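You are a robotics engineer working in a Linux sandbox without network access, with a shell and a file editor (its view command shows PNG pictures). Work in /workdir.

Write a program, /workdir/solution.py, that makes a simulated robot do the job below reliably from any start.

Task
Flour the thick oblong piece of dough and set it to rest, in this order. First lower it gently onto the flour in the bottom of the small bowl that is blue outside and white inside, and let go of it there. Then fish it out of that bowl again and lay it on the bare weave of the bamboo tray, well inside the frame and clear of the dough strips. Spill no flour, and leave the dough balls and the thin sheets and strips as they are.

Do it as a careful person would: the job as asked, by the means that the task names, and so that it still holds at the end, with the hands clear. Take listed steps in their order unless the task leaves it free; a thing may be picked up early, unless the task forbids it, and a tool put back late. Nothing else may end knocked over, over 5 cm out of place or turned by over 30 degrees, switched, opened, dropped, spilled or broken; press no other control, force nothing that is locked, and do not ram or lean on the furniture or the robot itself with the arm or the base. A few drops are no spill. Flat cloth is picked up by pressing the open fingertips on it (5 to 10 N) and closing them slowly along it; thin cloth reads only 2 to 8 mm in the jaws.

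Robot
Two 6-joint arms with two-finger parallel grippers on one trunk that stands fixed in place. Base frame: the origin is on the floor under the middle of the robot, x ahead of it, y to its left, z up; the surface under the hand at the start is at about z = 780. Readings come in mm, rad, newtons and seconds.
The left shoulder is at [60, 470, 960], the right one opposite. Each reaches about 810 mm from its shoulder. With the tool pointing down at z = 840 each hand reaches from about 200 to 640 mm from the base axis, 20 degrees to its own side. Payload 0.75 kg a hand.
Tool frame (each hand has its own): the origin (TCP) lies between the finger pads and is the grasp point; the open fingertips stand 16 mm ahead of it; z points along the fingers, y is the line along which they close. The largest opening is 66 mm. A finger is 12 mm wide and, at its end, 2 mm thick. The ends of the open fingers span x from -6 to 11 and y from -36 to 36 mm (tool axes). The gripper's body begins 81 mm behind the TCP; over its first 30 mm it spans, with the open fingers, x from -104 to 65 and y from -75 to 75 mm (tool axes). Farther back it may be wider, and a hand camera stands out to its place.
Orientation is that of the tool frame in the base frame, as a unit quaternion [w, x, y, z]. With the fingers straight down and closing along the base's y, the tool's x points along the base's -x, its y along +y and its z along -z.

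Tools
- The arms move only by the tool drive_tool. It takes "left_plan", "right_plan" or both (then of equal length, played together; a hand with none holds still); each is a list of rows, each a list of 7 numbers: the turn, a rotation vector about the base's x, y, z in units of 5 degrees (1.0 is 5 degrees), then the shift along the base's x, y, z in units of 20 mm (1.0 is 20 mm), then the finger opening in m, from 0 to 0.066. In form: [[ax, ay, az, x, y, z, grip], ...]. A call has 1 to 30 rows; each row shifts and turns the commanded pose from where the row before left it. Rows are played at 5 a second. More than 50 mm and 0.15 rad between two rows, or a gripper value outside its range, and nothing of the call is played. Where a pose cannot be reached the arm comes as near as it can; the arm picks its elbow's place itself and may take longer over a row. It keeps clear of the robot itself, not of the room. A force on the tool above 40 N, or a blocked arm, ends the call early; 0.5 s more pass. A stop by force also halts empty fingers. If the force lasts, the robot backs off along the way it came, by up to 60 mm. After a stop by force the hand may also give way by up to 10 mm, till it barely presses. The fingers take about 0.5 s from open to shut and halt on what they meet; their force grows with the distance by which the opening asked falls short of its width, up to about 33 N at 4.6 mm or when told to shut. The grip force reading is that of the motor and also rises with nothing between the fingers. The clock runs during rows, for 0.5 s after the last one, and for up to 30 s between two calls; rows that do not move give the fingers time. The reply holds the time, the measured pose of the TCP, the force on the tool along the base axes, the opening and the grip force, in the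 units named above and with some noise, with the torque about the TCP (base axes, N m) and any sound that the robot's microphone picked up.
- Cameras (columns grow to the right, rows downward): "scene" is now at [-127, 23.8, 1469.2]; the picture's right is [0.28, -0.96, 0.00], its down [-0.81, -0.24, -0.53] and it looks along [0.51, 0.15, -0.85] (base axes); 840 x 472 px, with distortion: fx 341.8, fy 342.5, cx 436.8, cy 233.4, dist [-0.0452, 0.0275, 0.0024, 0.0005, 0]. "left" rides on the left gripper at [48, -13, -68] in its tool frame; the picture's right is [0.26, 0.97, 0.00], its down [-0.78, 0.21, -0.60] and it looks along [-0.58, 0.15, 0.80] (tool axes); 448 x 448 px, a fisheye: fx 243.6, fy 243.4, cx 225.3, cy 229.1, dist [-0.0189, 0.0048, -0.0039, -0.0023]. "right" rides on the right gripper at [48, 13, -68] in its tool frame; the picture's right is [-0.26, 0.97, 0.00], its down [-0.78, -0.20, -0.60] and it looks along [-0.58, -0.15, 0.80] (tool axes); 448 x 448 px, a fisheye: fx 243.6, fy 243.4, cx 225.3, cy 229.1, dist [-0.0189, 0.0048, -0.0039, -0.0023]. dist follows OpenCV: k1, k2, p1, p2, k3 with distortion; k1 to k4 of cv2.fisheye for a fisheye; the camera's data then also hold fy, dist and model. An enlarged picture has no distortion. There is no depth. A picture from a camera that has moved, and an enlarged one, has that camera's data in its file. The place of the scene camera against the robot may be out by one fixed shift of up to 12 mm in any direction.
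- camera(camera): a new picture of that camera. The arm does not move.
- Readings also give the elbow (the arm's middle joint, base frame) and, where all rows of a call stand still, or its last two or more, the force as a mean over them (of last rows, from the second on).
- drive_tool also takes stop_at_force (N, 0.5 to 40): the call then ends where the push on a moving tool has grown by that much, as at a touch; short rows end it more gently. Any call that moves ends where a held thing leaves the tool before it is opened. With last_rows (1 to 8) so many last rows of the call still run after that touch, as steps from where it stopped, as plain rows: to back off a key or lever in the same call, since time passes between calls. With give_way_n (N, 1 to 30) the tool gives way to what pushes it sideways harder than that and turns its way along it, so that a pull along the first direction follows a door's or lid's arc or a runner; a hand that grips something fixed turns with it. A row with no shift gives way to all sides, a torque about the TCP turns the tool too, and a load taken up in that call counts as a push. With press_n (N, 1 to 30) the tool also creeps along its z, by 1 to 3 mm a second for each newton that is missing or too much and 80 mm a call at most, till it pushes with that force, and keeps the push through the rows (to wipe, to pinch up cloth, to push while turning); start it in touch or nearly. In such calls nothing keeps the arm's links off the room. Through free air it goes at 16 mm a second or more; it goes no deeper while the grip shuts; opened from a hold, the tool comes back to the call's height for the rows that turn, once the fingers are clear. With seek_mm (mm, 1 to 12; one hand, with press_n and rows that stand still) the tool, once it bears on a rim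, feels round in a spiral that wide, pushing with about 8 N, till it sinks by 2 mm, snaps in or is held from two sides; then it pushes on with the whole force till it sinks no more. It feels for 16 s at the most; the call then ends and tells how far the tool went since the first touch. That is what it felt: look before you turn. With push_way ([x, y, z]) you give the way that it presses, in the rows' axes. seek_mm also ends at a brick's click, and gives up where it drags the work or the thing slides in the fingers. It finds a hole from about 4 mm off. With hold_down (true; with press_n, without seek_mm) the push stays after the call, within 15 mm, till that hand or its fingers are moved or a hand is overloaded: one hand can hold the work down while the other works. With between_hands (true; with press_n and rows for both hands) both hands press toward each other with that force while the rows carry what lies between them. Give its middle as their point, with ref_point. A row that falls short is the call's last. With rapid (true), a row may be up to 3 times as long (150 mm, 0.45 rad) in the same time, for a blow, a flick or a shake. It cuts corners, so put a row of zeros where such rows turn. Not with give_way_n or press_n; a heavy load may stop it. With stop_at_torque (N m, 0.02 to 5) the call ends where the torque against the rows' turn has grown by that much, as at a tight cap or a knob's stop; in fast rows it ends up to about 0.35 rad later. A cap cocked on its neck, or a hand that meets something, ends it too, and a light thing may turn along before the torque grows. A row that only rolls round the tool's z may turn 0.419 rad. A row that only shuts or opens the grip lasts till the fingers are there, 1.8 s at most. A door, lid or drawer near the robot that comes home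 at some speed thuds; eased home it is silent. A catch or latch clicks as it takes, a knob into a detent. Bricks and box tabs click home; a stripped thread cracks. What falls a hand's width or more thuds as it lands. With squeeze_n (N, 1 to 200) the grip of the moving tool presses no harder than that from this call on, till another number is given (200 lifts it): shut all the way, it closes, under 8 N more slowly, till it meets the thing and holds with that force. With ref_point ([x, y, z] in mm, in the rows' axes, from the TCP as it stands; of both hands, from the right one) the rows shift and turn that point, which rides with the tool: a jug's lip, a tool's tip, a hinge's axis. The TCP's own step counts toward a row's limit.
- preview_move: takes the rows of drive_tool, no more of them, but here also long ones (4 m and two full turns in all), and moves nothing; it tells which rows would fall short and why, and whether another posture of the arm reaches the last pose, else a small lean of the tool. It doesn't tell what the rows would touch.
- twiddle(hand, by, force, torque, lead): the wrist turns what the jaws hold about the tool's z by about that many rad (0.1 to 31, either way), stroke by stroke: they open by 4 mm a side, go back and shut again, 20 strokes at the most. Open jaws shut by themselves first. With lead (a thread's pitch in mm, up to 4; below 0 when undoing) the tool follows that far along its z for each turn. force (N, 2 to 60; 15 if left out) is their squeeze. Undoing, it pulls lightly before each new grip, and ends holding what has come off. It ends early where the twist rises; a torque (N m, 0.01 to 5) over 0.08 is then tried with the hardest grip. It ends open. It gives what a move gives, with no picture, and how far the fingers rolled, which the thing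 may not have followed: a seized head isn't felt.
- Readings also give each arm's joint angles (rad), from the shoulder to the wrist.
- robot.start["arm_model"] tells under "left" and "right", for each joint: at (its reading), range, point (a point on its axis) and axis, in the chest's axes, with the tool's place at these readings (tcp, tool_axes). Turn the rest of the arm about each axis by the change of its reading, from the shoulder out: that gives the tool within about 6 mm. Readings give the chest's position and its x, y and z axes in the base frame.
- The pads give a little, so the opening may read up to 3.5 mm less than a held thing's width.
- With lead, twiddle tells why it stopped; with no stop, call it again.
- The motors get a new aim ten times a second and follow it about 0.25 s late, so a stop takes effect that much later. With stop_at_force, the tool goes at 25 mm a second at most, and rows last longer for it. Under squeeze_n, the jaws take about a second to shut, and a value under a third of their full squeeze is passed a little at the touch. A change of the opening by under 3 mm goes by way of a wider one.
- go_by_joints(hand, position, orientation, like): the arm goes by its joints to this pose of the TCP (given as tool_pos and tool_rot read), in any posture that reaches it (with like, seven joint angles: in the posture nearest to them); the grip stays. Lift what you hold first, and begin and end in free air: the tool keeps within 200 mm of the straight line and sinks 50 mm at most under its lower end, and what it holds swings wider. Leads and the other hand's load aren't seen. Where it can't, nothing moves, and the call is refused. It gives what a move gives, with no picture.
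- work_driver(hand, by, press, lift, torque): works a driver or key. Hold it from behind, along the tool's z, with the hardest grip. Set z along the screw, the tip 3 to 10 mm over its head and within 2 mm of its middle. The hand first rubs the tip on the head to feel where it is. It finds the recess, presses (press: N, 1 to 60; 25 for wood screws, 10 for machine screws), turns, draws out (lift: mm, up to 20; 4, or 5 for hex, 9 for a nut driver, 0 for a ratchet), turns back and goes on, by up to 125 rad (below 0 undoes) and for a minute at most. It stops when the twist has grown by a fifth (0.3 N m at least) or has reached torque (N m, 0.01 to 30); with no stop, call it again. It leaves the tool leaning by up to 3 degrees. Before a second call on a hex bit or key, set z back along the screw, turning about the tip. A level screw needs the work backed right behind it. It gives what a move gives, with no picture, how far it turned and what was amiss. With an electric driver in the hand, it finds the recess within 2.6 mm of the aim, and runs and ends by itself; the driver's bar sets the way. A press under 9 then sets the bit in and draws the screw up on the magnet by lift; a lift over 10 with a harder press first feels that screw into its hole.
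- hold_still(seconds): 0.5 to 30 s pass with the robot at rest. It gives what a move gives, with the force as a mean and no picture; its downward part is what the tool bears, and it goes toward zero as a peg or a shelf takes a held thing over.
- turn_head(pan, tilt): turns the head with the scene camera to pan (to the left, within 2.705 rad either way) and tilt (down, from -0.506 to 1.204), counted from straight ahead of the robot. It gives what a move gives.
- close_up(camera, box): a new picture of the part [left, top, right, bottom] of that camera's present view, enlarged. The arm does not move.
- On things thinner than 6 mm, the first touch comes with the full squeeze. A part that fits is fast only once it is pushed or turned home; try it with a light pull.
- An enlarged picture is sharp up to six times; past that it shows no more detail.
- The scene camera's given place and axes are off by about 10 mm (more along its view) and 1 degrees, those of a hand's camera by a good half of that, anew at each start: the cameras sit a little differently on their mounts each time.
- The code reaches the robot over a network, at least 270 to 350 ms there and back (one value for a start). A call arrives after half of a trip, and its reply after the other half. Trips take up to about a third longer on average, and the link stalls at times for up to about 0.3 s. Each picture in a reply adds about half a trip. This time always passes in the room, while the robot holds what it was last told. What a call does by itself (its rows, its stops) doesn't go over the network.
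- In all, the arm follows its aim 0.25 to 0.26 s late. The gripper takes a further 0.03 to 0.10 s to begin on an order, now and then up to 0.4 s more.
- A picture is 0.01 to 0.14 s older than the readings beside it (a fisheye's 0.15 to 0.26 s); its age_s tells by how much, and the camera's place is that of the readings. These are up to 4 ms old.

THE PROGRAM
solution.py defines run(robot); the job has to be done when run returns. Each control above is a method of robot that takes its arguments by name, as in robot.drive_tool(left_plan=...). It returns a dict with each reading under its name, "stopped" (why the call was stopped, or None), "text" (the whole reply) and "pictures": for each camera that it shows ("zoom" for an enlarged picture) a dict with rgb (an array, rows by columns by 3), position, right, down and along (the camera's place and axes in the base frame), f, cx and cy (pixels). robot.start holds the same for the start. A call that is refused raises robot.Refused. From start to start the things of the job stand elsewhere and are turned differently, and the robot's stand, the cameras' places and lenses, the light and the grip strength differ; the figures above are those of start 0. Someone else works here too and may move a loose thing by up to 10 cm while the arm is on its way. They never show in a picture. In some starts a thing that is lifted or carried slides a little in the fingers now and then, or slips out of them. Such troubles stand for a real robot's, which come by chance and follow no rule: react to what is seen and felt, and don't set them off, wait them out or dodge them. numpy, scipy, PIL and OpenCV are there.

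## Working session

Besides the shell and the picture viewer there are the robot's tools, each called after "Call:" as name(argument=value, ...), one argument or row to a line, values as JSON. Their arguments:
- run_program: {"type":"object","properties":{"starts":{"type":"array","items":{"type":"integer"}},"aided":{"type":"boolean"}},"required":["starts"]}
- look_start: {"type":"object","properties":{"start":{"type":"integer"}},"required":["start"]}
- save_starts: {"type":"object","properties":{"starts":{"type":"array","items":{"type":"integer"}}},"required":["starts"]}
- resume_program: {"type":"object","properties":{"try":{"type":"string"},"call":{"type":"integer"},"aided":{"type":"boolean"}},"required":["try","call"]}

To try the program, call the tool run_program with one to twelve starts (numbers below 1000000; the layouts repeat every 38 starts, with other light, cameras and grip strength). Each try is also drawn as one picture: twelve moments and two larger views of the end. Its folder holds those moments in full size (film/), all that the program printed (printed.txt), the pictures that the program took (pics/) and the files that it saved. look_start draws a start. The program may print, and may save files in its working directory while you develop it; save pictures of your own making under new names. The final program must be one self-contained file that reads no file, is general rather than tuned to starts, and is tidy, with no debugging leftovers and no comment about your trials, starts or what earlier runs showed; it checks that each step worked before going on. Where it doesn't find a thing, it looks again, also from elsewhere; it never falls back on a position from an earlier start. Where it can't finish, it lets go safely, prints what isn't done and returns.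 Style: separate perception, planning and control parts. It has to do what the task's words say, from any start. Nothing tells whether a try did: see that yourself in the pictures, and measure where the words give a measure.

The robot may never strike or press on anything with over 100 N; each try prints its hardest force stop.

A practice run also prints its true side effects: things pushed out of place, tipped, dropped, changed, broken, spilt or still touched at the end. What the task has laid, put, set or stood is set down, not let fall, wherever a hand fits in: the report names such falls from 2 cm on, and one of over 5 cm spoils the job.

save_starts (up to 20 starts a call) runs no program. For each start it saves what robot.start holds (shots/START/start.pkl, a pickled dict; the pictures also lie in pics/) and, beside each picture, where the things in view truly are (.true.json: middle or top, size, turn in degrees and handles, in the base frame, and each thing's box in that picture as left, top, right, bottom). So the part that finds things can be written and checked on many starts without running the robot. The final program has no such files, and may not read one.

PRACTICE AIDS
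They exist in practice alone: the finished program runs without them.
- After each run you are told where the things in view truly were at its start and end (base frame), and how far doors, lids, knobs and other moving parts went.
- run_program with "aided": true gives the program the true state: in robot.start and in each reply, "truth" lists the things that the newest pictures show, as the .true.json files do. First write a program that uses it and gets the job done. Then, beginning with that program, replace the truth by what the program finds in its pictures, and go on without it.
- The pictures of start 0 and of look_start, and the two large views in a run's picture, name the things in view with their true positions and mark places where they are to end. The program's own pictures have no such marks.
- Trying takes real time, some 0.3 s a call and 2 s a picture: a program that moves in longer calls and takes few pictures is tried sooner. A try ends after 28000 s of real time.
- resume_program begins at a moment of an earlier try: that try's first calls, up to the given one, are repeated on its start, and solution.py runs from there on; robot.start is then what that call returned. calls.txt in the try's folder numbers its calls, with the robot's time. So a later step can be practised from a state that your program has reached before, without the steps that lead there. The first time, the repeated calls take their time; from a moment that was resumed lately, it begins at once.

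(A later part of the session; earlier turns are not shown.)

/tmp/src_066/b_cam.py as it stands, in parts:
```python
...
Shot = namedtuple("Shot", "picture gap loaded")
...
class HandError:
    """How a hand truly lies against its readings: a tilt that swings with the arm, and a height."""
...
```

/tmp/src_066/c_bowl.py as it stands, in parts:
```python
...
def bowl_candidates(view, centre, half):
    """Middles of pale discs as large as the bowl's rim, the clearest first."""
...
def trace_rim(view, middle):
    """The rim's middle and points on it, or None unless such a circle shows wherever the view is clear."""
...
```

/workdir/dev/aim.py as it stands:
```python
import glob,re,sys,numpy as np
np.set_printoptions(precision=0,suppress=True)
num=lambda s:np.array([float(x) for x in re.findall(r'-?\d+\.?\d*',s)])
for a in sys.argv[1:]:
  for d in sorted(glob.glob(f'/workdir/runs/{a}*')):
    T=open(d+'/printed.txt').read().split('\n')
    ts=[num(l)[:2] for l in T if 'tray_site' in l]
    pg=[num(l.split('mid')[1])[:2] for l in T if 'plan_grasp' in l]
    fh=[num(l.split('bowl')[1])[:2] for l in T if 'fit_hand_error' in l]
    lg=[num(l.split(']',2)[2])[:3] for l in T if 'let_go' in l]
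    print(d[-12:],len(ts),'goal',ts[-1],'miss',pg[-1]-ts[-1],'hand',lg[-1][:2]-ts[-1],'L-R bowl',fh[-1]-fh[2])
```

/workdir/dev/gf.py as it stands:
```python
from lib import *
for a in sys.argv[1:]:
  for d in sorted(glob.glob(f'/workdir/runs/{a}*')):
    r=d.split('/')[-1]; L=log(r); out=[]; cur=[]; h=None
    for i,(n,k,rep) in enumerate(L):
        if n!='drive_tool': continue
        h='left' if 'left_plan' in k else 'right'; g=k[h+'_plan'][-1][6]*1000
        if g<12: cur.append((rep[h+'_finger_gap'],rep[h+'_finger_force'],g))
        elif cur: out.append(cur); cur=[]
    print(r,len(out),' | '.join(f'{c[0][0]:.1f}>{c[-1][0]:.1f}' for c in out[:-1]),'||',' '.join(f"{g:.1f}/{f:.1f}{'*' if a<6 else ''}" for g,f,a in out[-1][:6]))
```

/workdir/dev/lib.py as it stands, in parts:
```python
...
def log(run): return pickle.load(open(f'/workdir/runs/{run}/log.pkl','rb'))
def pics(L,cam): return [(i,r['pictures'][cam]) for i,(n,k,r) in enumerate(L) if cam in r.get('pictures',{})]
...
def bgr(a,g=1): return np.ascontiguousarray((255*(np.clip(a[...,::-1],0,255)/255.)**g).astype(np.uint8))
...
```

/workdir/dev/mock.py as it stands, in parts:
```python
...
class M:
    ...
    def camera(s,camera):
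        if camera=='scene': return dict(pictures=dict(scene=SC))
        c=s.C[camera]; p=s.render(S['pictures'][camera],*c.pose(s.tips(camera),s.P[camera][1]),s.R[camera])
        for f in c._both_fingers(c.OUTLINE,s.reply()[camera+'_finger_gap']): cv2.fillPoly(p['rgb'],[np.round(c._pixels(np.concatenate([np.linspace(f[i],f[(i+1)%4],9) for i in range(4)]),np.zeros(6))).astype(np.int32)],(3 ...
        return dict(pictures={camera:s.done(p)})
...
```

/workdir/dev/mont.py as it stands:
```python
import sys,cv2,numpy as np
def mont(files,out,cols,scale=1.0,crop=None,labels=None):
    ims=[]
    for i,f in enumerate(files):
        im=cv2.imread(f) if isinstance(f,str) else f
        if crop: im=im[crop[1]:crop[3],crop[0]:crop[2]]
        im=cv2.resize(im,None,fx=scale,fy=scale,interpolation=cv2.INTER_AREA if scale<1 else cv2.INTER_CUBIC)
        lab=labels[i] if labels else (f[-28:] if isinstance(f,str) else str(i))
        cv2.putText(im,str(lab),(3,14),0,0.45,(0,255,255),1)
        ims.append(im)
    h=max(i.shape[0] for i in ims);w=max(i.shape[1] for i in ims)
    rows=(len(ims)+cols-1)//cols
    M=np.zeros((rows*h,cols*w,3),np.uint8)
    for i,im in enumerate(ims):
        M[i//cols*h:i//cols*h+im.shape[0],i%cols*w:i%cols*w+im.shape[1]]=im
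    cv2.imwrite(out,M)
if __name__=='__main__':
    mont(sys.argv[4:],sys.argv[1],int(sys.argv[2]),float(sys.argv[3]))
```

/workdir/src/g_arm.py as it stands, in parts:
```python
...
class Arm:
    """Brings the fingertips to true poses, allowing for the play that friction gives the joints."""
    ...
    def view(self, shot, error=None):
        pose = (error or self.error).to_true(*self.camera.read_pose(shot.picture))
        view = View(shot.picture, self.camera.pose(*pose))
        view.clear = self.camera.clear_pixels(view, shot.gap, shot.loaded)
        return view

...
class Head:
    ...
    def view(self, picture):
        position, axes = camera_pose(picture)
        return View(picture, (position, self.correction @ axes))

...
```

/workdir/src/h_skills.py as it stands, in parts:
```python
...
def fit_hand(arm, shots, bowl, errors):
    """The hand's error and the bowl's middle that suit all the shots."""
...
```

```bash
cd /workdir; cat src/h_skills* src/i_job*; cat dev/build.sh dev/wrap.py dev/lib.py; ls runs/075_start254 runs/075_start254/pics | head -30
```

```text
# ======================================================================
# Control: what a hand does
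# ======================================================================

CARRY_Z = RIM_Z + 26.0
BOWL_GAP = 38.0          # jaws opened this far stay clear of the bowl's wall
FOLD_GAP = 14.0          # jaws closed this far have raised a fold, whose sides are about to meet
FOLD_WIDTH = 38.0        # a dough that looks narrower than this stands in a fold


def look_for(arm, name, find):
    """What `find` makes out in the hand's view; at need the hand rises and looks again."""
    for z in (0.0, CARRY_Z + 30, CARRY_Z + 100):
        arm.rise(z)
        found = find(arm.view(arm.shoot()))
        if found is not None:
            return found
    raise Trouble(f"the {arm.side} hand does not see the {name}")


def see_bowl(arm, near):
    return look_for(arm, "bowl", lambda view: find_rim(view, near)).middle


def sight_rim(arm, shot, near, errors):
    """The rim's middle and the lines of sight to it, under that error of the hand which shows it best."""
    found = [(find_rim(view, near), view) for view in (arm.view(shot, error) for error in errors)]
    rim, view = max(found, key=lambda item: len(item[0].points) if item[0] else 0)
    if rim is None:
        raise Trouble(f"the {arm.side} hand does not see the bowl")
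    return rim.middle, (rim.points - view.position) @ view.axes


def fit_hand(arm, shots, bowl, errors):
    """The hand's error and the bowl's middle that suit all the shots."""
    arm.camera.calibrate(shots)
    for _ in range(3):
        sightings = [(shot.picture, sight_rim(arm, shot, bowl, errors)[1]) for shot in shots]
        error, bowl, misfit = fit_hand_error(arm.camera, arm.shoulder, sightings, bowl)
        errors = [error]
    if misfit > 1.8:
        raise Trouble("the bowl's rim does not show alike from all sides")
    return error, bowl


def calibrate(arm, bowl):
    """Finds the true mount of the camera and the true tilt and height of the hand. Returns the bowl's place."""
    guesses = [HandError(arm.shoulder, (roll, pitch, 0.0, 0.0)) for roll in (0, -4, 4) for pitch in (0, -4, 4, -8, 8)]
    shots = []
    for back, side, height, gap in ((50, 30, 85, 44), (40, -25, 45, 22), (45, 0, 28, 66), (15, 0, 24, 36)):
        arm.asked_gap = gap
        for _ in range(2):
            aimed_at, yaw = bowl, outward_yaw(arm, bowl)
            place = bowl - back * direction(yaw) + side * direction(yaw + np.pi / 2)
            arm.move(at_height(place, RIM_Z + height), tool_axes(yaw + np.pi))
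            shot = arm.shoot()
            bowl = sight_rim(arm, shot, bowl, guesses)[0]
            if np.linalg.norm(bowl - aimed_at) < 50:
                break
        shots.append(shot)
    arm.error, bowl = fit_hand(arm, shots, bowl, guesses)
    arm.calibrated = True
    arm.rise(CARRY_Z + 20)
    return bowl


def sight_weave(arm, scene, site):
    """A site on the tray as the empty hand's camera finds it, or else as the head's less exact one did."""
    arm.asked_gap = FULL_GAP
    arm.move(at_height(site.place, CARRY_Z + 50), posture(arm, site, outward_yaw(arm, site.place))[0])
    with suppress(Trouble):
        return site._replace(place=look_for(arm, "weave", lambda view: find_spot(view, scene.view, site.place)))
    return site


def see_dough(arm, site, radius):
    """The dough near a site, by the hand's camera."""
    def on_open_ground(view):
        top = TopView(view, site.place, radius + 50, site.z + 5, (view.position[2] - site.z) / 220)
        return find_dough(top, 0.33, [site.place], radius)

    def in_bowl(view):
        """An enlarged picture is exposed for the white bowl, which glares in a plain one."""
        rim = find_rim(view, site.place)
        if rim is None:
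            return None
        bottom = at_height(rim.middle + 58.0 * direction(np.arange(12) * np.pi / 6).T, BOWL_Z)
        close = arm.view(arm.shoot(view.box_around(bottom)))
        return find_dough_in_bowl(close, rim.middle) or find_dough_in_bowl(view, rim.middle)

    return look_for(arm, "dough", in_bowl if site.in_bowl else on_open_ground)


def hover(arm, site, yaw):
    """Takes the open hand high over a site and returns the dough that it sees there."""
    arm.asked_gap = BOWL_GAP if site.in_bowl else FULL_GAP
    arm.move(at_height(site.place, CARRY_Z + 30), posture(arm, site, yaw)[0])
    return see_dough(arm, site, 150.0)


def approach_dough(arm, site, yaw):
    """Comes down over the dough by stages, looking anew at each."""
    grasp = plan_grasp(hover(arm, site, yaw))
    for z in (CARRY_Z,) if site.in_bowl else (CARRY_Z, site.z + 50, site.z + 30):
        site = site._replace(place=grasp.place)
        arm.move(at_height(site.place, z), posture(arm, site, grasp.yaw)[0], 10.0)
        grasp = plan_grasp(see_dough(arm, site, 50.0))
        if np.linalg.norm(grasp.place - site.place) > 20:
            raise Trouble("the dough is no longer where it was")
    return grasp, posture(arm, site._replace(place=grasp.place), grasp.yaw)[0]


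def come_down(arm, place, z, axes, anew):
    """The joints' play leaves the hand a little off its place; coming down anew mends that."""
    if anew:
        arm.move(at_height(place, z + 15), axes, 5.0)
    arm.move(at_height(place, z), axes, 5.0)


def straddle(arm, site, grasp, axes):
    """Centres the open jaws just above the dough."""
    spare = (arm.asked_gap - grasp.width) / 2
    for anew in (False, True, True):
        come_down(arm, grasp.place, site.z + 15, axes, anew)
        if spare < 4 and not site.in_bowl:
            outline = see_dough(arm, site._replace(place=grasp.place), 25.0).outline
            grasp = centred_grasp(outline, grasp.place, grasp.yaw, 14.0)
        if abs((arm.tips[:2] - grasp.place) @ direction(grasp.yaw + np.pi / 2)) < np.clip(0.6 * spare, 1.6, 3.0):
            break


def touch_down(arm, z):
    if not arm.ease_down(z, z - 20):
        raise Trouble("the fingertips did not meet the surface")


def pick(arm, site, yaw, misses):
    """Takes the dough across its middle and lifts it.

    A flat dough is pushed together into a fold; a fold that already stands is only pinched. In the bowl
    the fingers stay above the flour and close slowly, so that no flour is squeezed and puffs out.
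    Each miss lets them go deeper.
    """
    grasp, axes = approach_dough(arm, site, yaw)
    arm.asked_gap = float(np.clip(grasp.width + 14, BOWL_GAP, FULL_GAP))
    if site.in_bowl:
        arm.move(at_height(grasp.place, RIM_Z - 8), axes, 8.0)
    straddle(arm, site, grasp, axes)
    if site.in_bowl:
        arm.sink_to(site.z - 4.0 * min(misses, 2))
        arm.grip_by_steps()
    elif grasp.width < FOLD_WIDTH and not misses:
        arm.sink_to(site.z + 4)
        arm.grip(FOLD_GAP - 3)
    else:
        touch_down(arm, site.z)
        arm.grip(FOLD_GAP)
    arm.move(at_height(arm.tips, site.z + 42), axes, 7.0)
    arm.rise(CARRY_Z, 12.0)


def carry(arm, via, site, yaw):
    arm.move(at_height(via, CARRY_Z), tool_axes(outward_yaw(arm, via) + np.pi), 25.0)
    arm.move(at_height(site.place, CARRY_Z), posture(arm, site, yaw)[0], 25.0)


def lower_into_bowl(arm, site, yaw):
    """Lowers the held dough onto the flour and lets go. Returns the site as the hand found it."""
    for z in (CARRY_Z - 4, RIM_Z + 10, RIM_Z - 15):
        for _ in range(4):
            site = site._replace(place=see_bowl(arm, site.place))
            axes, lean = posture(arm, site, yaw)
            if lean > BOWL_LEAN + LEAN_SLACK:
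                raise Trouble(f"the bowl is too far for the {arm.side} hand")
            if np.linalg.norm(arm.tips[:2] - site.place) < 12:
                break
            arm.rise(CARRY_Z)
            arm.move(at_height(site.place, CARRY_Z), axes, 15.0)
        else:
            raise Trouble("the hand did not get over the middle of the bowl")
        arm.move(at_height(site.place, z), axes, 8.0)
    for anew in (False, True, True):
        come_down(arm, site.place, site.z + 13, axes, anew)
        if np.linalg.norm(arm.tips[:2] - site.place) < 3.5:
            break
    arm.sink_to(site.z)
    arm.let_go(BOWL_GAP)
    return site


def set_down(arm, site, yaw):
    """Leaves the held dough at the site under the hand. Returns where that was."""
    if site.in_bowl:
        return lower_into_bowl(arm, site, yaw)
    arm.move(at_height(site.place, site.z + 24), posture(arm, site, yaw)[0], 10.0)
    arm.sink_to(site.z + (8 if site.z == WEAVE_Z else 4))
    arm.let_go(FULL_GAP)
    return site


# ======================================================================
# The job
# ======================================================================

class Job:
    """Works in rounds: each clears the view, looks at the table and takes the job one stage on."""

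    ROUNDS = 16

    def __init__(self, robot):
        link = Link(robot)
        self.arms = [Arm(link, side) for side in ("left", "right")]
        self.head = Head(link)
        self.floured = False
        self.misses = 0              # grips in a row that came up empty
        self.taken_from = None       # the site and the yaw of the newest pick
        self.left_at = None          # where the dough was set down, unless it has been lifted since
        self.last_place = None       # where a hand last had it
        self.measured_bowl = None    # the bowl's place as a hand has just seen it

    def stand_back(self):
        """Puts a held dough back where it was taken and parks both arms."""
        for arm in self.arms:
            if arm.holding:
                site, yaw = self.taken_from
                arm.rise(CARRY_Z + 20)
                arm.move(at_height(site.place, CARRY_Z + 20), posture(arm, site, yaw)[0], 25.0)
                self.set_down(arm, site, yaw)
            elif arm.gap < 15:
                arm.let_go(BOWL_GAP)
            arm.park()

    def survey(self):
        picture = self.head.shoot()
        scene = Scene(self.head.view(picture))
        measured, self.measured_bowl = self.measured_bowl, None
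        if scene.complete and measured is not None and np.linalg.norm(scene.bowl - measured) < 70:
            self.head.true_up(scene.view, at_height(scene.bowl, RIM_Z), at_height(measured, RIM_Z))
            scene = Scene(self.head.view(picture))
        if not scene.complete:
            self.head.look_elsewhere()
            raise Trouble("the bowl and the tray are not both in sight")
        return scene

    def search_by_hand(self, scene):
        """The dough as a hand sees it, looking where the dough last was."""
        place, self.last_place = self.last_place, None
        if place is None:
            self.head.look_elsewhere()
            raise Trouble("the dough is not in sight")
        site = site_at(scene, place)
        arm = min(self.arms, key=lambda arm: (not arm.calibrated, lean_at(arm, site)))
        dough = hover(arm, site, outward_yaw(arm, site.place))
        arm.park()
        return dough

    def set_down(self, arm, site, yaw):
        self.left_at = set_down(arm, site, yaw)
        if site.in_bowl:
            self.measured_bowl = self.left_at.place
        arm.rise(CARRY_Z, 8.0)

    def pick(self, arm, site, yaw):
        self.taken_from = site, yaw
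        try:
            pick(arm, site, yaw, self.misses)
        except Lost:
            self.misses += 1
            raise
        self.misses, self.left_at = 0, None

    def transfer(self, arm, scene, source, yaw, goal):
        to_tray = goal.z == WEAVE_Z
        if to_tray:
            goal = sight_weave(arm, scene, goal)
        try:
            self.pick(arm, source, yaw)
            yaw = yaw_for(sorted(self.arms, key=lambda other: other is not arm), goal)
            carry(arm, detour(scene, source.place, goal.place), goal, yaw)
            if to_tray and not lies_as_before(scene.view, self.head.view(self.head.shoot()), scene.weave):
                raise Trouble("the tray has been moved")
            self.set_down(arm, goal, yaw)
        finally:
            self.last_place = arm.tips[:2]

    def advance(self):
        """One round. True once the dough lies where it should."""
        self.stand_back()
        scene = self.survey()
        in_scene = scene.dough(np.array([arm.shoulder for arm in self.arms]), self.last_place)
        dough = in_scene or self.search_by_hand(scene)
        source, yaw = site_at(scene, middle_of(dough.outline)), plan_grasp(dough).yaw
        was_set_down = self.left_at is not None and self.left_at.z == source.z
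        self.floured |= was_set_down and source.in_bowl
        if self.floured and was_set_down and in_scene and depth_inside(scene.weave, dough.outline).min() > 20:
            return True
        goal = tray_site(self.arms, scene.weave) if self.floured else site_at(scene, scene.bowl)
        able = [arm for arm in self.arms if can_work_at(arm, source, yaw)]
        if not able:
            raise Trouble("the dough lies out of reach")
        arm = min(able, key=lambda arm: (not can_work_at(arm, goal), lean_at(arm, source, yaw)))
        if not arm.calibrated:
            self.measured_bowl = calibrate(arm, scene.bowl)
        elif can_work_at(arm, goal):
            self.transfer(arm, scene, source, yaw, goal)
        else:
            self.transfer(arm, scene, source, yaw, relay_site(self.arms, scene, source.place))
        return False

    def give_up(self):
        for arm in self.arms:
            with suppress(Trouble):
                if arm.holding:
                    arm.ease_down(arm.tips[2] - 20, TABLE_Z)
                    arm.let_go(BOWL_GAP)
                arm.park()
        print("Not done: the dough is " + ("floured, but not" if self.floured else "neither floured nor")
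              + " seen to rest well inside the tray.")

    def run(self):
        for _ in range(self.ROUNDS):
            try:
                if self.advance():
                    print("Done: the floured dough rests on the tray's bare weave.")
                    return
            except Trouble as trouble:
                print(f"Looking again, since {trouble}.")
        self.give_up()


def run(robot):
    Job(robot).run()
#!/bin/bash
cd /workdir
if [ "$1" = final ]; then cat src/*.py > solution.py; else cat src/*.py dev/wrap.py > solution.py; fi
python -c "import ast;ast.parse(open('/workdir/solution.py').read())" && wc -l solution.py

# ---------------- dev wrapper ----------------
from copy import copy
import pickle, traceback, time as _time
np.set_printoptions(precision=1,suppress=True,linewidth=200)
_log=[]; _seen={}
_call=Link.call
def _c(self,name,**k):
    r=_call(self,name,**k); _log.append((name,k,r))
    if r.get('stopped'): print('   STOP',r['stopped'][:90])
    if 'ound' in r.get('text','') or 'thud' in r.get('text',''): print('   SOUND',[l for l in r['text'].split('\n') if 'ound' in l or 'thud' in l])
    if r.get('pictures'): print(f'[{len(_log)-1}] pic',list(r['pictures']))
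    for t in r.get('truth') or []:
        if t['name'] in('flattened dough piece','cereal bowl','bamboo tray') and (t['name'] not in _seen or np.linalg.norm(np.array(t['centre'])-_seen[t['name']])>1.5):
            _seen[t['name']]=np.array(t['centre']); print('      TRUE',t['name'],t['centre'],t.get('top_z',''))
    return r
Link.call=_c
_move=Arm.move
def _m(self,tips,axes,step=30.):
    q0=self._joints(); l0=self.lead.copy(); goal=list(self._path(tips,axes,step))[-1]
    try: _move(self,tips,axes,step)
    finally:
        q1=self._joints(); _log[-1][2]['dbg']=dict(side=self.side,q0=q0,l0=l0,q1=q1,l1=self.lead.copy(),qg=self.kinematics.inverse(*goal,q1))
        p,R=self.pose; h,t=split_axes(R)
        print(f'[{len(_log)-1}] t{self.link.readings["t"]:.0f}',self.side[0],p,'err',p-tips,'rot',np.degrees(rotation_vector(R@axes.T)),f'hd {np.degrees(h):.0f} lean {np.degrees(np.linalg.norm(t)):.0f}','F',self._reading('force').round(),'gap',self._reading('finger_gap'),self._reading('finger_force'))
Arm.move=_m
def _wrapf(name,fmt):
    f=globals()[name]
    def g(*a,**k):
        r=f(*a,**k); print('   ',name,fmt(r,a)); return r
    globals()[name]=g
_wrapf('plan_grasp',lambda r,a:f'{r.place} yaw {np.degrees(r.yaw):.0f} w {r.width:.1f} mid {middle_of(a[0][0])} area {cv2.contourArea(a[0][0].astype(np.float32)):.0f}')
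_wrapf('fit_hand_error',lambda r,a:f'{np.degrees(r[0].tilt)} {r[0].lift[2]:.1f} bowl {r[1]} misfit {r[2]:.2f} mount {a[0].error}')
_wrapf('see_bowl',lambda r,a:r)
def _wrapm(name):
    f=getattr(Arm,name)
    def g(self,*a,**k):
        f(self,*a,**k); print(f'[{len(_log)-1}] t{self.link.readings["t"]:.0f}',name,np.array(a,float),self.tips,'F',self._reading('force').round(),'gap',self._reading('finger_gap'),self._reading('finger_force'))
    setattr(Arm,name,g)
_wrapf('find_spot',lambda r,a:None if r is None else r-a[2]);_wrapm('grip_by_steps');_wrapm('sink');_wrapm('grip');_wrapm('let_go')
for _n in('tray_site','relay_site','detour','lies_as_before','site_at'): _wrapf(_n,lambda r,a:r)
_wrapf('yaw_for',lambda r,a:round(np.degrees(r)))
_fd=find_dough; _tops=[]
def find_dough(top,*a):
    r=_fd(top,*a); t=copy(top); t.rgb=np.clip(t.rgb+.5,0,255).astype(np.uint8); d=dict(t.__dict__); d.pop('xy'); _tops.append((len(_log)-1,d,a,r and r[0])); return r
_fb=find_dough_in_bowl
def find_dough_in_bowl(view,bowl):
    r=_fb(view,bowl); t=TopView(view,bowl,74.,802.,1.); t.rgb=np.clip(t.rgb+.5,0,255).astype(np.uint8); d=dict(t.__dict__); d.pop('xy'); _tops.append((len(_log)-1,d,'bowl',r and r[0])); return r
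_view=Arm.view
def _v(self,shot,*a):
    shot.picture['dbg']=dict(mount=self.camera.error,err=np.r_[np.degrees(self.error.tilt),self.error.lift[2]],gap=shot.gap,loaded=shot.loaded); return _view(self,shot,*a)
Arm.view=_v
_run=run
def run(robot):
    _log.append(('start',{},robot.start))
    try: _run(robot)
    except Exception: print(traceback.format_exc())
    finally:
        pickle.dump(_log,open('log.pkl','wb')); pickle.dump(_tops,open('tops.pkl','wb')); print('\n'*3000)
import glob,pickle,json,sys,time
for f in sorted(glob.glob('/workdir/src/*.py')): exec(open(f).read())
from mont import mont
np.set_printoptions(precision=2,suppress=True,linewidth=200)
def start(s): return pickle.load(open(f'/workdir/shots/{s}/start.pkl','rb'))
def truth(s):
    T={}
    for c in ['scene','left','right']:
        for t in json.load(open(f'/workdir/shots/{s%38}/pics/000_{c}.true.json'))['things']: T.setdefault(t['name'],t)
    return T
def log(run): return pickle.load(open(f'/workdir/runs/{run}/log.pkl','rb'))
def pics(L,cam): return [(i,r['pictures'][cam]) for i,(n,k,r) in enumerate(L) if cam in r.get('pictures',{})]
def pose(r,h):
    q=r[h+'_tool_rot']; return np.array(r[h+'_tool_pos'],float),Rotation.from_quat(list(q[1:])+[q[0]]).as_matrix()
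def last(L,i):
    while 'left_tool_pos' not in L[i][2]: i-=1
    return L[i][2]
def bgr(a,g=1): return np.ascontiguousarray((255*(np.clip(a[...,::-1],0,255)/255.)**g).astype(np.uint8))
class _Lk: pass
def hview(L,i):
    """hand view of call i as the program had it"""
    side,p=list(L[i][2]['pictures'].items())[0]
    lk=_Lk(); lk.readings=L[0][2]; a=Arm(lk,side)
    d=p.get('dbg')
    if d is None:
        d=dict([q['dbg'] for j,q in pics(L,side) if j<i and 'dbg' in q][-1]); d['gap']=last(L,i)[side+'_finger_gap']; d['loaded']=d['gap']<15
    a.camera.error=d['mount']; a.error=HandError(a.shoulder,d['err'])
    return a.view(Shot(p,d['gap'],d['loaded']))
def true(L,i,name='flatt'):
    for j in range(i%len(L),-1,-1):
        for t in L[j][2].get('truth') or []:
            if t['name'].startswith(name): return t
def gray(f,lo,hi): return cv2.applyColorMap(np.clip((f-lo)/(hi-lo)*255,0,255).astype(np.uint8),cv2.COLORMAP_TURBO)
def filepic(path):
    d=json.load(open(path[:-4]+'.json')); d['rgb']=cv2.imread(path)[...,::-1].copy(); return d
runs/075_start254:
calls.txt
film
film.png
log.pkl
pics
printed.txt
solution.py
tops.pkl

runs/075_start254/pics:
000_left.json
000_left.png
000_right.json
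000_right.png
000_scene.json
000_scene.png
005_scene.json
005_scene.png
006_zoom.json
006_zoom.png
009_right.json
009_right.png
011_right.json
011_right.png
014_right.json
014_right.png
016_right.json
016_right.png
020_zoom.json
```

```bash
cd /workdir/dev; cat mont.py | head -20; grep "Looking\|Not done" ../runs/075_start254/printed.txt; python -c "
from lib import *
L=log('075_start254')
ims=[bgr(p['rgb']) for i,p in pics(L,'right')[1:9]]
cv2.imwrite('/tmp/m.png',np.vstack([np.hstack(ims[:4]),np.hstack(ims[4:8])]))
"
```

```text
import sys,cv2,numpy as np
def mont(files,out,cols,scale=1.0,crop=None,labels=None):
    ims=[]
    for i,f in enumerate(files):
        im=cv2.imread(f) if isinstance(f,str) else f
        if crop: im=im[crop[1]:crop[3],crop[0]:crop[2]]
        im=cv2.resize(im,None,fx=scale,fy=scale,interpolation=cv2.INTER_AREA if scale<1 else cv2.INTER_CUBIC)
        lab=labels[i] if labels else (f[-28:] if isinstance(f,str) else str(i))
        cv2.putText(im,str(lab),(3,14),0,0.45,(0,255,255),1)
        ims.append(im)
    h=max(i.shape[0] for i in ims);w=max(i.shape[1] for i in ims)
    rows=(len(ims)+cols-1)//cols
    M=np.zeros((rows*h,cols*w,3),np.uint8)
    for i,im in enumerate(ims):
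        M[i//cols*h:i//cols*h+im.shape[0],i%cols*w:i%cols*w+im.shape[1]]=im
    cv2.imwrite(out,M)
if __name__=='__main__':
    mont(sys.argv[4:],sys.argv[1],int(sys.argv[2]),float(sys.argv[3]))
Looking again, since the right hand does not see the bowl.
Looking again, since the right hand does not see the bowl.
Looking again, since the right hand does not see the bowl.
Looking again, since the right hand does not see the bowl.
Looking again, since the right hand does not see the bowl.
Looking again, since the right hand does not see the bowl.
Looking again, since the right hand does not see the bowl.
Looking again, since the right hand does not see the bowl.
Looking again, since the right hand does not see the bowl.
Looking again, since the right hand does not see the bowl.
Looking again, since the right hand does not see the bowl.
Looking again, since the right hand does not see the bowl.
Looking again, since the right hand does not see the bowl.
Looking again, since the right hand does not see the bowl.
Looking again, since the right hand does not see the bowl.
Looking again, since the right hand does not see the bowl.
Not done: the dough is neither floured nor seen to rest well inside the tray.
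```

View /tmp/m.png

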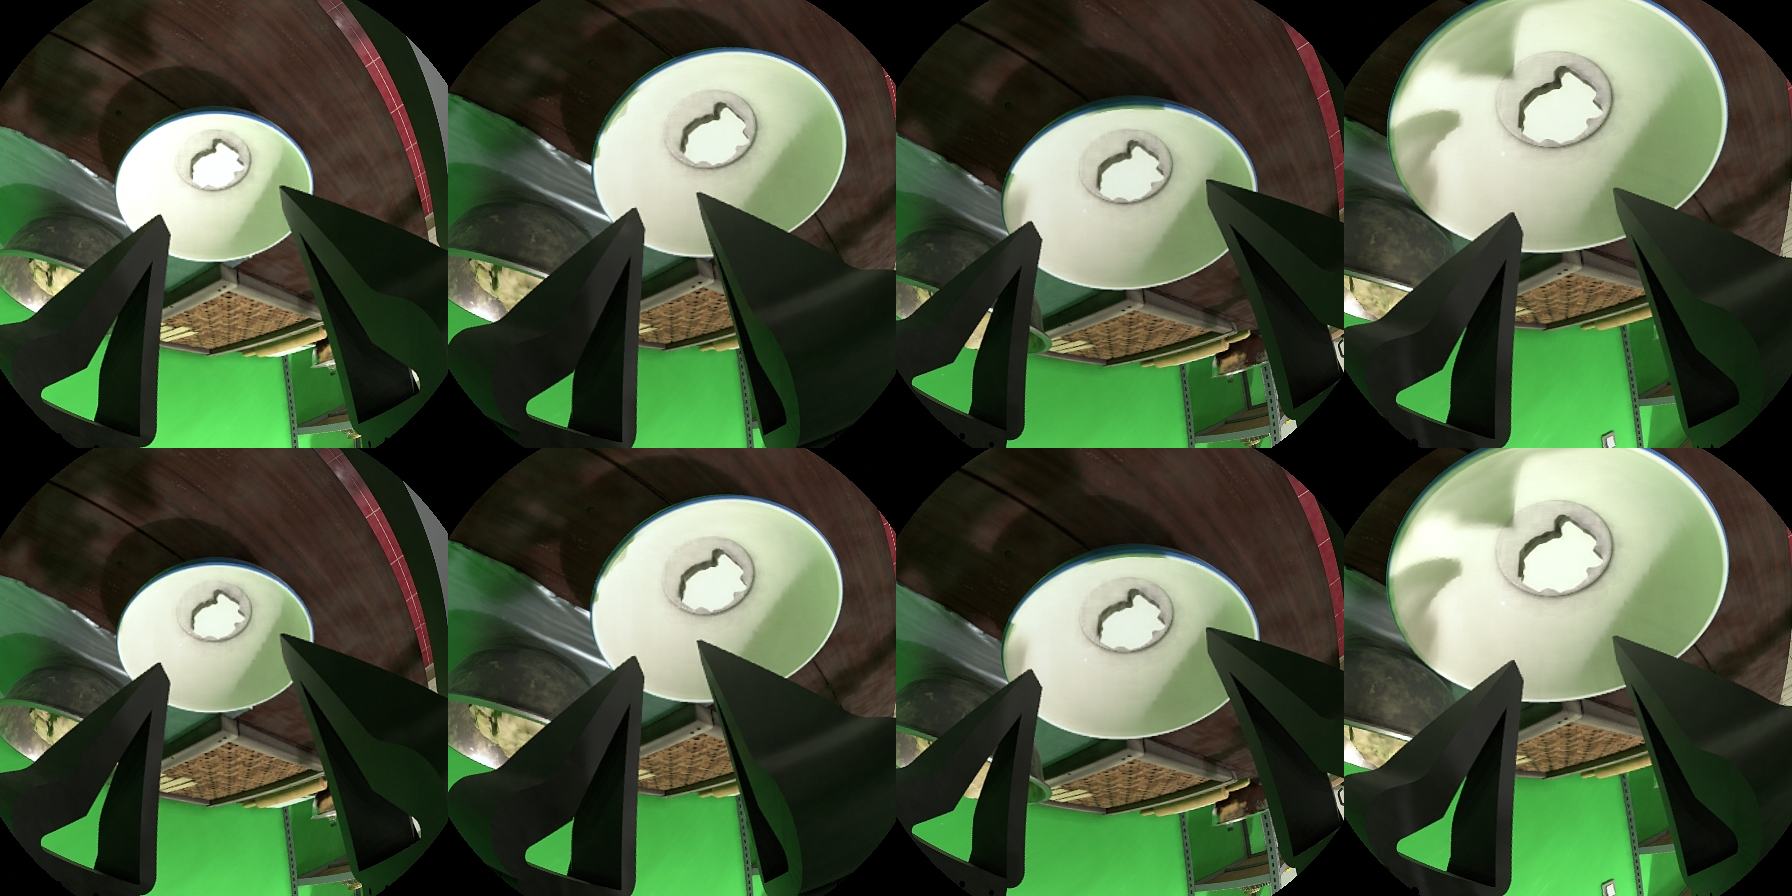

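```bash
cd /workdir/dev; cat > /tmp/t.py <<'E'
from lib import *
L=log('075_start254')
class K: pass
lk=K(); lk.readings=L[0][2]; arm=Arm(lk,'right')
P=pics(L,'right')[1:5]
shots=[Shot(p,p['dbg']['gap'],False) for i,p in P]
guesses = [(roll, pitch, 0.0, 0.0) for roll in (0, -4, 4) for pitch in (0, -4, 4, -8, 8)]
bowl=np.array([370.5,108.])
for s in shots:
    print('shot')
    for g in guesses:
        v=arm.view(s,HandError(arm.shoulder,g))
        c=bowl_candidates(v,bowl,110.)
        r=[trace_rim(v,m) for m in c]
        print('  ',g,[ (m.round(),x and (x.middle.round(),len(x.points),np.linalg.norm(x.points[:,:2]-x.middle,axis=1).mean().round(1))) for m,x in zip(c,r)])
G=[HandError(arm.shoulder,g) for g in guesses]
e,b=fit_hand(arm,shots[:3],bowl,G); print(np.degrees(e.tilt),e.lift,b,arm.camera.error)
e,b=fit_hand(arm,shots,b,[e]); print(np.degrees(e.tilt),e.lift,b,arm.camera.error)
E
PYTHONPATH=. python /tmp/t.py | sed 's/array//g; s/np.float64//g'
```

```text
Traceback (most recent call last):
  File "/tmp/t.py", line 1, in <module>
    from lib import *
  File "/workdir/dev/lib.py", line 2, in <module>
    for f in sorted(glob.glob('/workdir/src/*.py')): exec(open(f).read())
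                                                     ~~~~^^^^^^^^^^^^^^^^
  File "<string>", line 9, in <module>
ModuleNotFoundError: No module named 'cv2'
```

```bash
cd /workdir/dev; cat rp.py; python gf.py 075; python aim.py 075
```

```text
from lib import *
np.set_printoptions(precision=1)
import os
def fake_arm(d,side):
    s=int(d.split('start')[-1]); S=start(s); lk=_Lk(); lk.readings=S; return Arm(lk,side)
from lib import _Lk
for d in sys.argv[1:]:
    P=sorted(glob.glob(d+'/pics/*.png'))[3:]
    heads=[p for p in P if 'zoom' in p and cv2.imread(p).shape[1]>800 and json.load(open(p[:-4]+'.json'))['position'][2]>1300]
    sc=Scene(View(filepic(heads[0]))); T=truth(int(d.split('start')[-1]))
    tb=np.array(T['cereal bowl']['centre'][:2]); tt=np.array(T['bamboo tray']['centre'][:2])
    mid=lambda sc:np.array(cv2.minAreaRect(np.float32(sc.weave))[0])
    print(d[-12:],'head bowl err',sc.bowl-tb,'tray err',mid(sc)-tt)
    for side in('right','left'):
        a=fake_arm(d,side); ps=[p for p in P if side in p][:4]
        shots=[Shot(filepic(p),g,False) for p,g in zip(ps,(44,22,66,36))]
        guesses=[HandError(a.shoulder,(r,p,0.,0.)) for r in (0,-4,4) for p in (0,-4,4,-8,8)]
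        e,b=fit_hand(a,shots,sc.bowl,guesses)
        h=Head(None); h.true_up(sc.view,at_height(sc.bowl,RIM_Z),at_height(b,RIM_Z)); s2=Scene(h.view(filepic(heads[0])))
        print('  ',side,'tilt',np.degrees(e.tilt),'lift %.1f'%e.lift[2],'bowl err',b-tb,'trued tray err',mid(s2)-tt)
075_start218 2 10.9>6.4 || 9.4/1.5 5.9/2.0 5.9/1.1 5.9/1.1 5.9/1.2 5.9/1.3
075_start223 3 13.7>8.5 | 11.3>7.2 || 10.2/0.2 6.4/0.2 6.9/1.2 6.9/0.6 6.9/1.2 6.9/0.6
075_start228 3 14.1>10.4 | 9.8>7.4 || 9.6/0.4 6.3/0.9 6.3/1.4 6.4/1.4 6.4/1.3 6.4/1.1
075_start234 3 12.2>12.6 | 11.2>7.0 || 9.9/0.9 6.4/1.8 6.4/1.2 6.4/1.3 6.4/0.9 6.4/1.1
075_start236 3 12.6>12.3 | 11.0>10.6 || 9.4/2.7 3.4/16.7 6.6/0.5 6.7/1.1 6.7/0.6 6.7/1.3
075_start242 3 14.3>8.1 | 9.0>6.1 || 11.2/0.3 6.6/0.2 6.8/0.5 6.8/0.5 6.8/0.2 4.0/3.5*
075_start247 3 12.4>12.2 | 9.7>6.4 || 14.0/0.5 9.6/1.1 7.6/1.2 7.0/0.6 7.0/0.5 7.0/1.0
075_start252 3 9.8>9.6 | 11.0>7.2 || 10.0/0.7 5.5/5.1 6.3/0.0 6.4/1.1 6.4/0.5 6.4/0.4
075_start253 3 11.0>10.8 | 11.5>10.8 || 9.5/2.2 6.1/1.9 6.1/1.6 6.1/2.4 6.1/1.7 6.1/1.7
075_start218 2 goal [627. 418.] miss [23. 23.] hand [-4. -0.] L-R bowl [-1. 13.]
075_start223 1 goal [662. 464.] miss [24.  3.] hand [8. 6.] L-R bowl [ 2. -3.]
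075_start228 1 goal [653. 490.] miss [15.  6.] hand [21. 36.] L-R bowl [-4. -9.]
075_start234 1 goal [660. 461.] miss [15.  4.] hand [ 2. 16.] L-R bowl [-2. -7.]
075_start236 1 goal [689. 479.] miss [7. 1.] hand [15.  2.] L-R bowl [-2. -2.]
075_start242 3 goal [661. 419.] miss [7. 5.] hand [7. 5.] L-R bowl [5. 4.]
075_start247 3 goal [684. 418.] miss [ -4. -12.] hand [ 6. 10.] L-R bowl [  1. -13.]
075_start252 1 goal [673. 478.] miss [12.  1.] hand [-11. -20.] L-R bowl [5. 1.]
075_start253 1 goal [627. 512.] miss [12.  1.] hand [-11.  -2.] L-R bowl [-9.  4.]Traceback (most recent call last):
  File "/workdir/dev/gf.py", line 10, in <module>
    print(r,len(out),' | '.join(f'{c[0][0]:.1f}>{c[-1][0]:.1f}' for c in out[:-1]),'||',' '.join(f"{g:.1f}/{f:.1f}{'*' if a<6 else ''}" for g,f,a in out[-1][:6]))
                                                                                                                                                     ~~~^^^^
IndexError: list index out of range
Traceback (most recent call last):
  File "/workdir/dev/aim.py", line 11, in <module>
    print(d[-12:],len(ts),'goal',ts[-1],'miss',pg[-1]-ts[-1],'hand',lg[-1][:2]-ts[-1],'L-R bowl',fh[-1]-fh[2])
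                                 ~~^^^^
IndexError: list index out of range
```

```bash
cd /workdir/dev; cp /tmp/t.py t_.py; python t_.py | sed 's/array//g; s/np.float64//g' | tail -36
```

```text
   (4, -8, 0.0, 0.0) [(([ 508., -102.]), None), (([504., 315.]), None), (([208.,  44.]), None), (([358., 117.]), None), (([440., 296.]), None), (([346., 162.]), None), (([428., 141.]), None)]
   (4, 8, 0.0, 0.0) [(([353., 113.]), None), (([490., 220.]), None), (([170.,  62.]), None), (([578.,  82.]), None), (([566., -54.]), None), (([212., 315.]), None)]
shot
   (0, 0, 0.0, 0.0) [(([372., 125.]), (([372., 124.]), 86, (82.1))), (([508., 269.]), None), (([536., 105.]), None)]
   (0, -4, 0.0, 0.0) [(([523., 294.]), None), (([553., 125.]), None), (([389., 152.]), None), (([363., 112.]), None), (([411., 100.]), None), (([296., -33.]), None)]
   (0, 4, 0.0, 0.0) [(([368., 116.]), None), (([482.,  15.]), None), (([466., 254.]), None), (([517.,  89.]), None)]
   (0, -8, 0.0, 0.0) [(([539., -90.]), None), (([411., 181.]), None), (([572., 152.]), None), (([364., 115.]), None), (([530., 138.]), None)]
   (0, 8, 0.0, 0.0) [(([362., 108.]), None), (([484.,  10.]), None), (([568., 156.]), None), (([565., -60.]), None)]
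   (-4, 0, 0.0, 0.0) [(([509., 274.]), None), (([381., 121.]), None), (([547., 116.]), None)]
   (-4, -4, 0.0, 0.0) [(([524., 304.]), None), (([ 528., -101.]), None), (([572., 138.]), None), (([403., 149.]), None), (([532., 128.]), None), (([366., 110.]), None), (([164., 141.]), None)]
   (-4, 4, 0.0, 0.0) [(([374., 114.]), None), (([477., 257.]), None), (([526.,  97.]), None)]
   (-4, -8, 0.0, 0.0) [(([422., 180.]), None), (([367., 112.]), None), (([522., -85.]), None), (([545., 150.]), None)]
   (-4, 8, 0.0, 0.0) [(([369., 105.]), None), (([194., 228.]), None), (([496.,   8.]), None), (([530.,  87.]), None)]
   (4, 0, 0.0, 0.0) [(([366., 129.]), None), (([508., 258.]), None), (([467.,  10.]), None)]
   (4, -4, 0.0, 0.0) [(([529., 281.]), None), (([383., 155.]), None), (([540., 114.]), None), (([361., 114.]), None), (([476.,  17.]), None)]
   (4, 4, 0.0, 0.0) [(([361., 119.]), None), (([465.,  -2.]), None)]
   (4, -8, 0.0, 0.0) [(([526., -98.]), None), (([530., 315.]), None), (([558., 133.]), None), (([404., 185.]), None), (([361., 116.]), None), (([515., 128.]), None)]
   (4, 8, 0.0, 0.0) [(([357., 111.]), None), (([548., -75.]), None), (([465.,  -9.]), None), (([460.,  38.]), None)]
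shot
   (0, 0, 0.0, 0.0) [(([372., 121.]), None), (([502., 262.]), None), (([374.,  67.]), None)]
   (0, -4, 0.0, 0.0) [(([531., 269.]), None), (([374.,  68.]), None), (([368., 119.]), None), (([407., 137.]), None), (([501., 183.]), None)]
   (0, 4, 0.0, 0.0) [(([368., 111.]), None), (([378.,  65.]), None), (([480., 249.]), None)]
   (0, -8, 0.0, 0.0) [(([525., 310.]), None), (([513., -96.]), None), (([373.,  66.]), None), (([366., 122.]), None), (([423., 156.]), None), (([184., 296.]), None)]
   (0, 8, 0.0, 0.0) [(([524., -60.]), None), (([364., 106.]), None), (([377.,  63.]), None), (([482., 210.]), None), (([213., 291.]), None)]
   (-4, 0, 0.0, 0.0) [(([501., 268.]), None), (([381., 114.]), None)]
   (-4, -4, 0.0, 0.0) [(([533., 284.]), None), (([418., 135.]), None), (([388.,  73.]), None), (([371., 114.]), None), (([510., 192.]), None)]
   (-4, 4, 0.0, 0.0) [(([372., 110.]), None), (([390.,  68.]), None), (([486., 247.]), None)]
   (-4, -8, 0.0, 0.0) [(([519., -92.]), None), (([372., 119.]), None), (([436., 153.]), None), (([386.,  71.]), None), (([526., 314.]), None), (([560., 311.]), None)]
   (-4, 8, 0.0, 0.0) [(([500., -54.]), None), (([368., 104.]), None)]
   (4, 0, 0.0, 0.0) [(([364., 130.]), None), (([500., 260.]), None), (([365.,  64.]), None)]
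   (4, -4, 0.0, 0.0) [(([526., 261.]), None), (([365.,  66.]), None), (([400., 140.]), None), (([354., 123.]), None)]
   (4, 4, 0.0, 0.0) [(([364., 117.]), None), (([483., 252.]), None), (([367.,  63.]), None)]
   (4, -8, 0.0, 0.0) [(([536., 288.]), None), (([364.,  66.]), None), (([ 524., -102.]), None), (([364., 116.]), None)]
   (4, 8, 0.0, 0.0) [(([359., 110.]), None), (([526., -69.]), None), (([368.,  63.]), None), (([446., 212.]), None), (([188., 295.]), None)]
[ 0.32 -0.85 -3.95] [-0.   -0.   -1.75] [368.49 117.2 ] [-1.72  1.4  11.12  0.1  -0.21  0.09]
[ 0.3  -1.11 -5.  ] [-0.   -0.   -2.21] [369.52 117.  ] [-1.72  1.39 11.11  0.1  -0.22  0.1 ]
```

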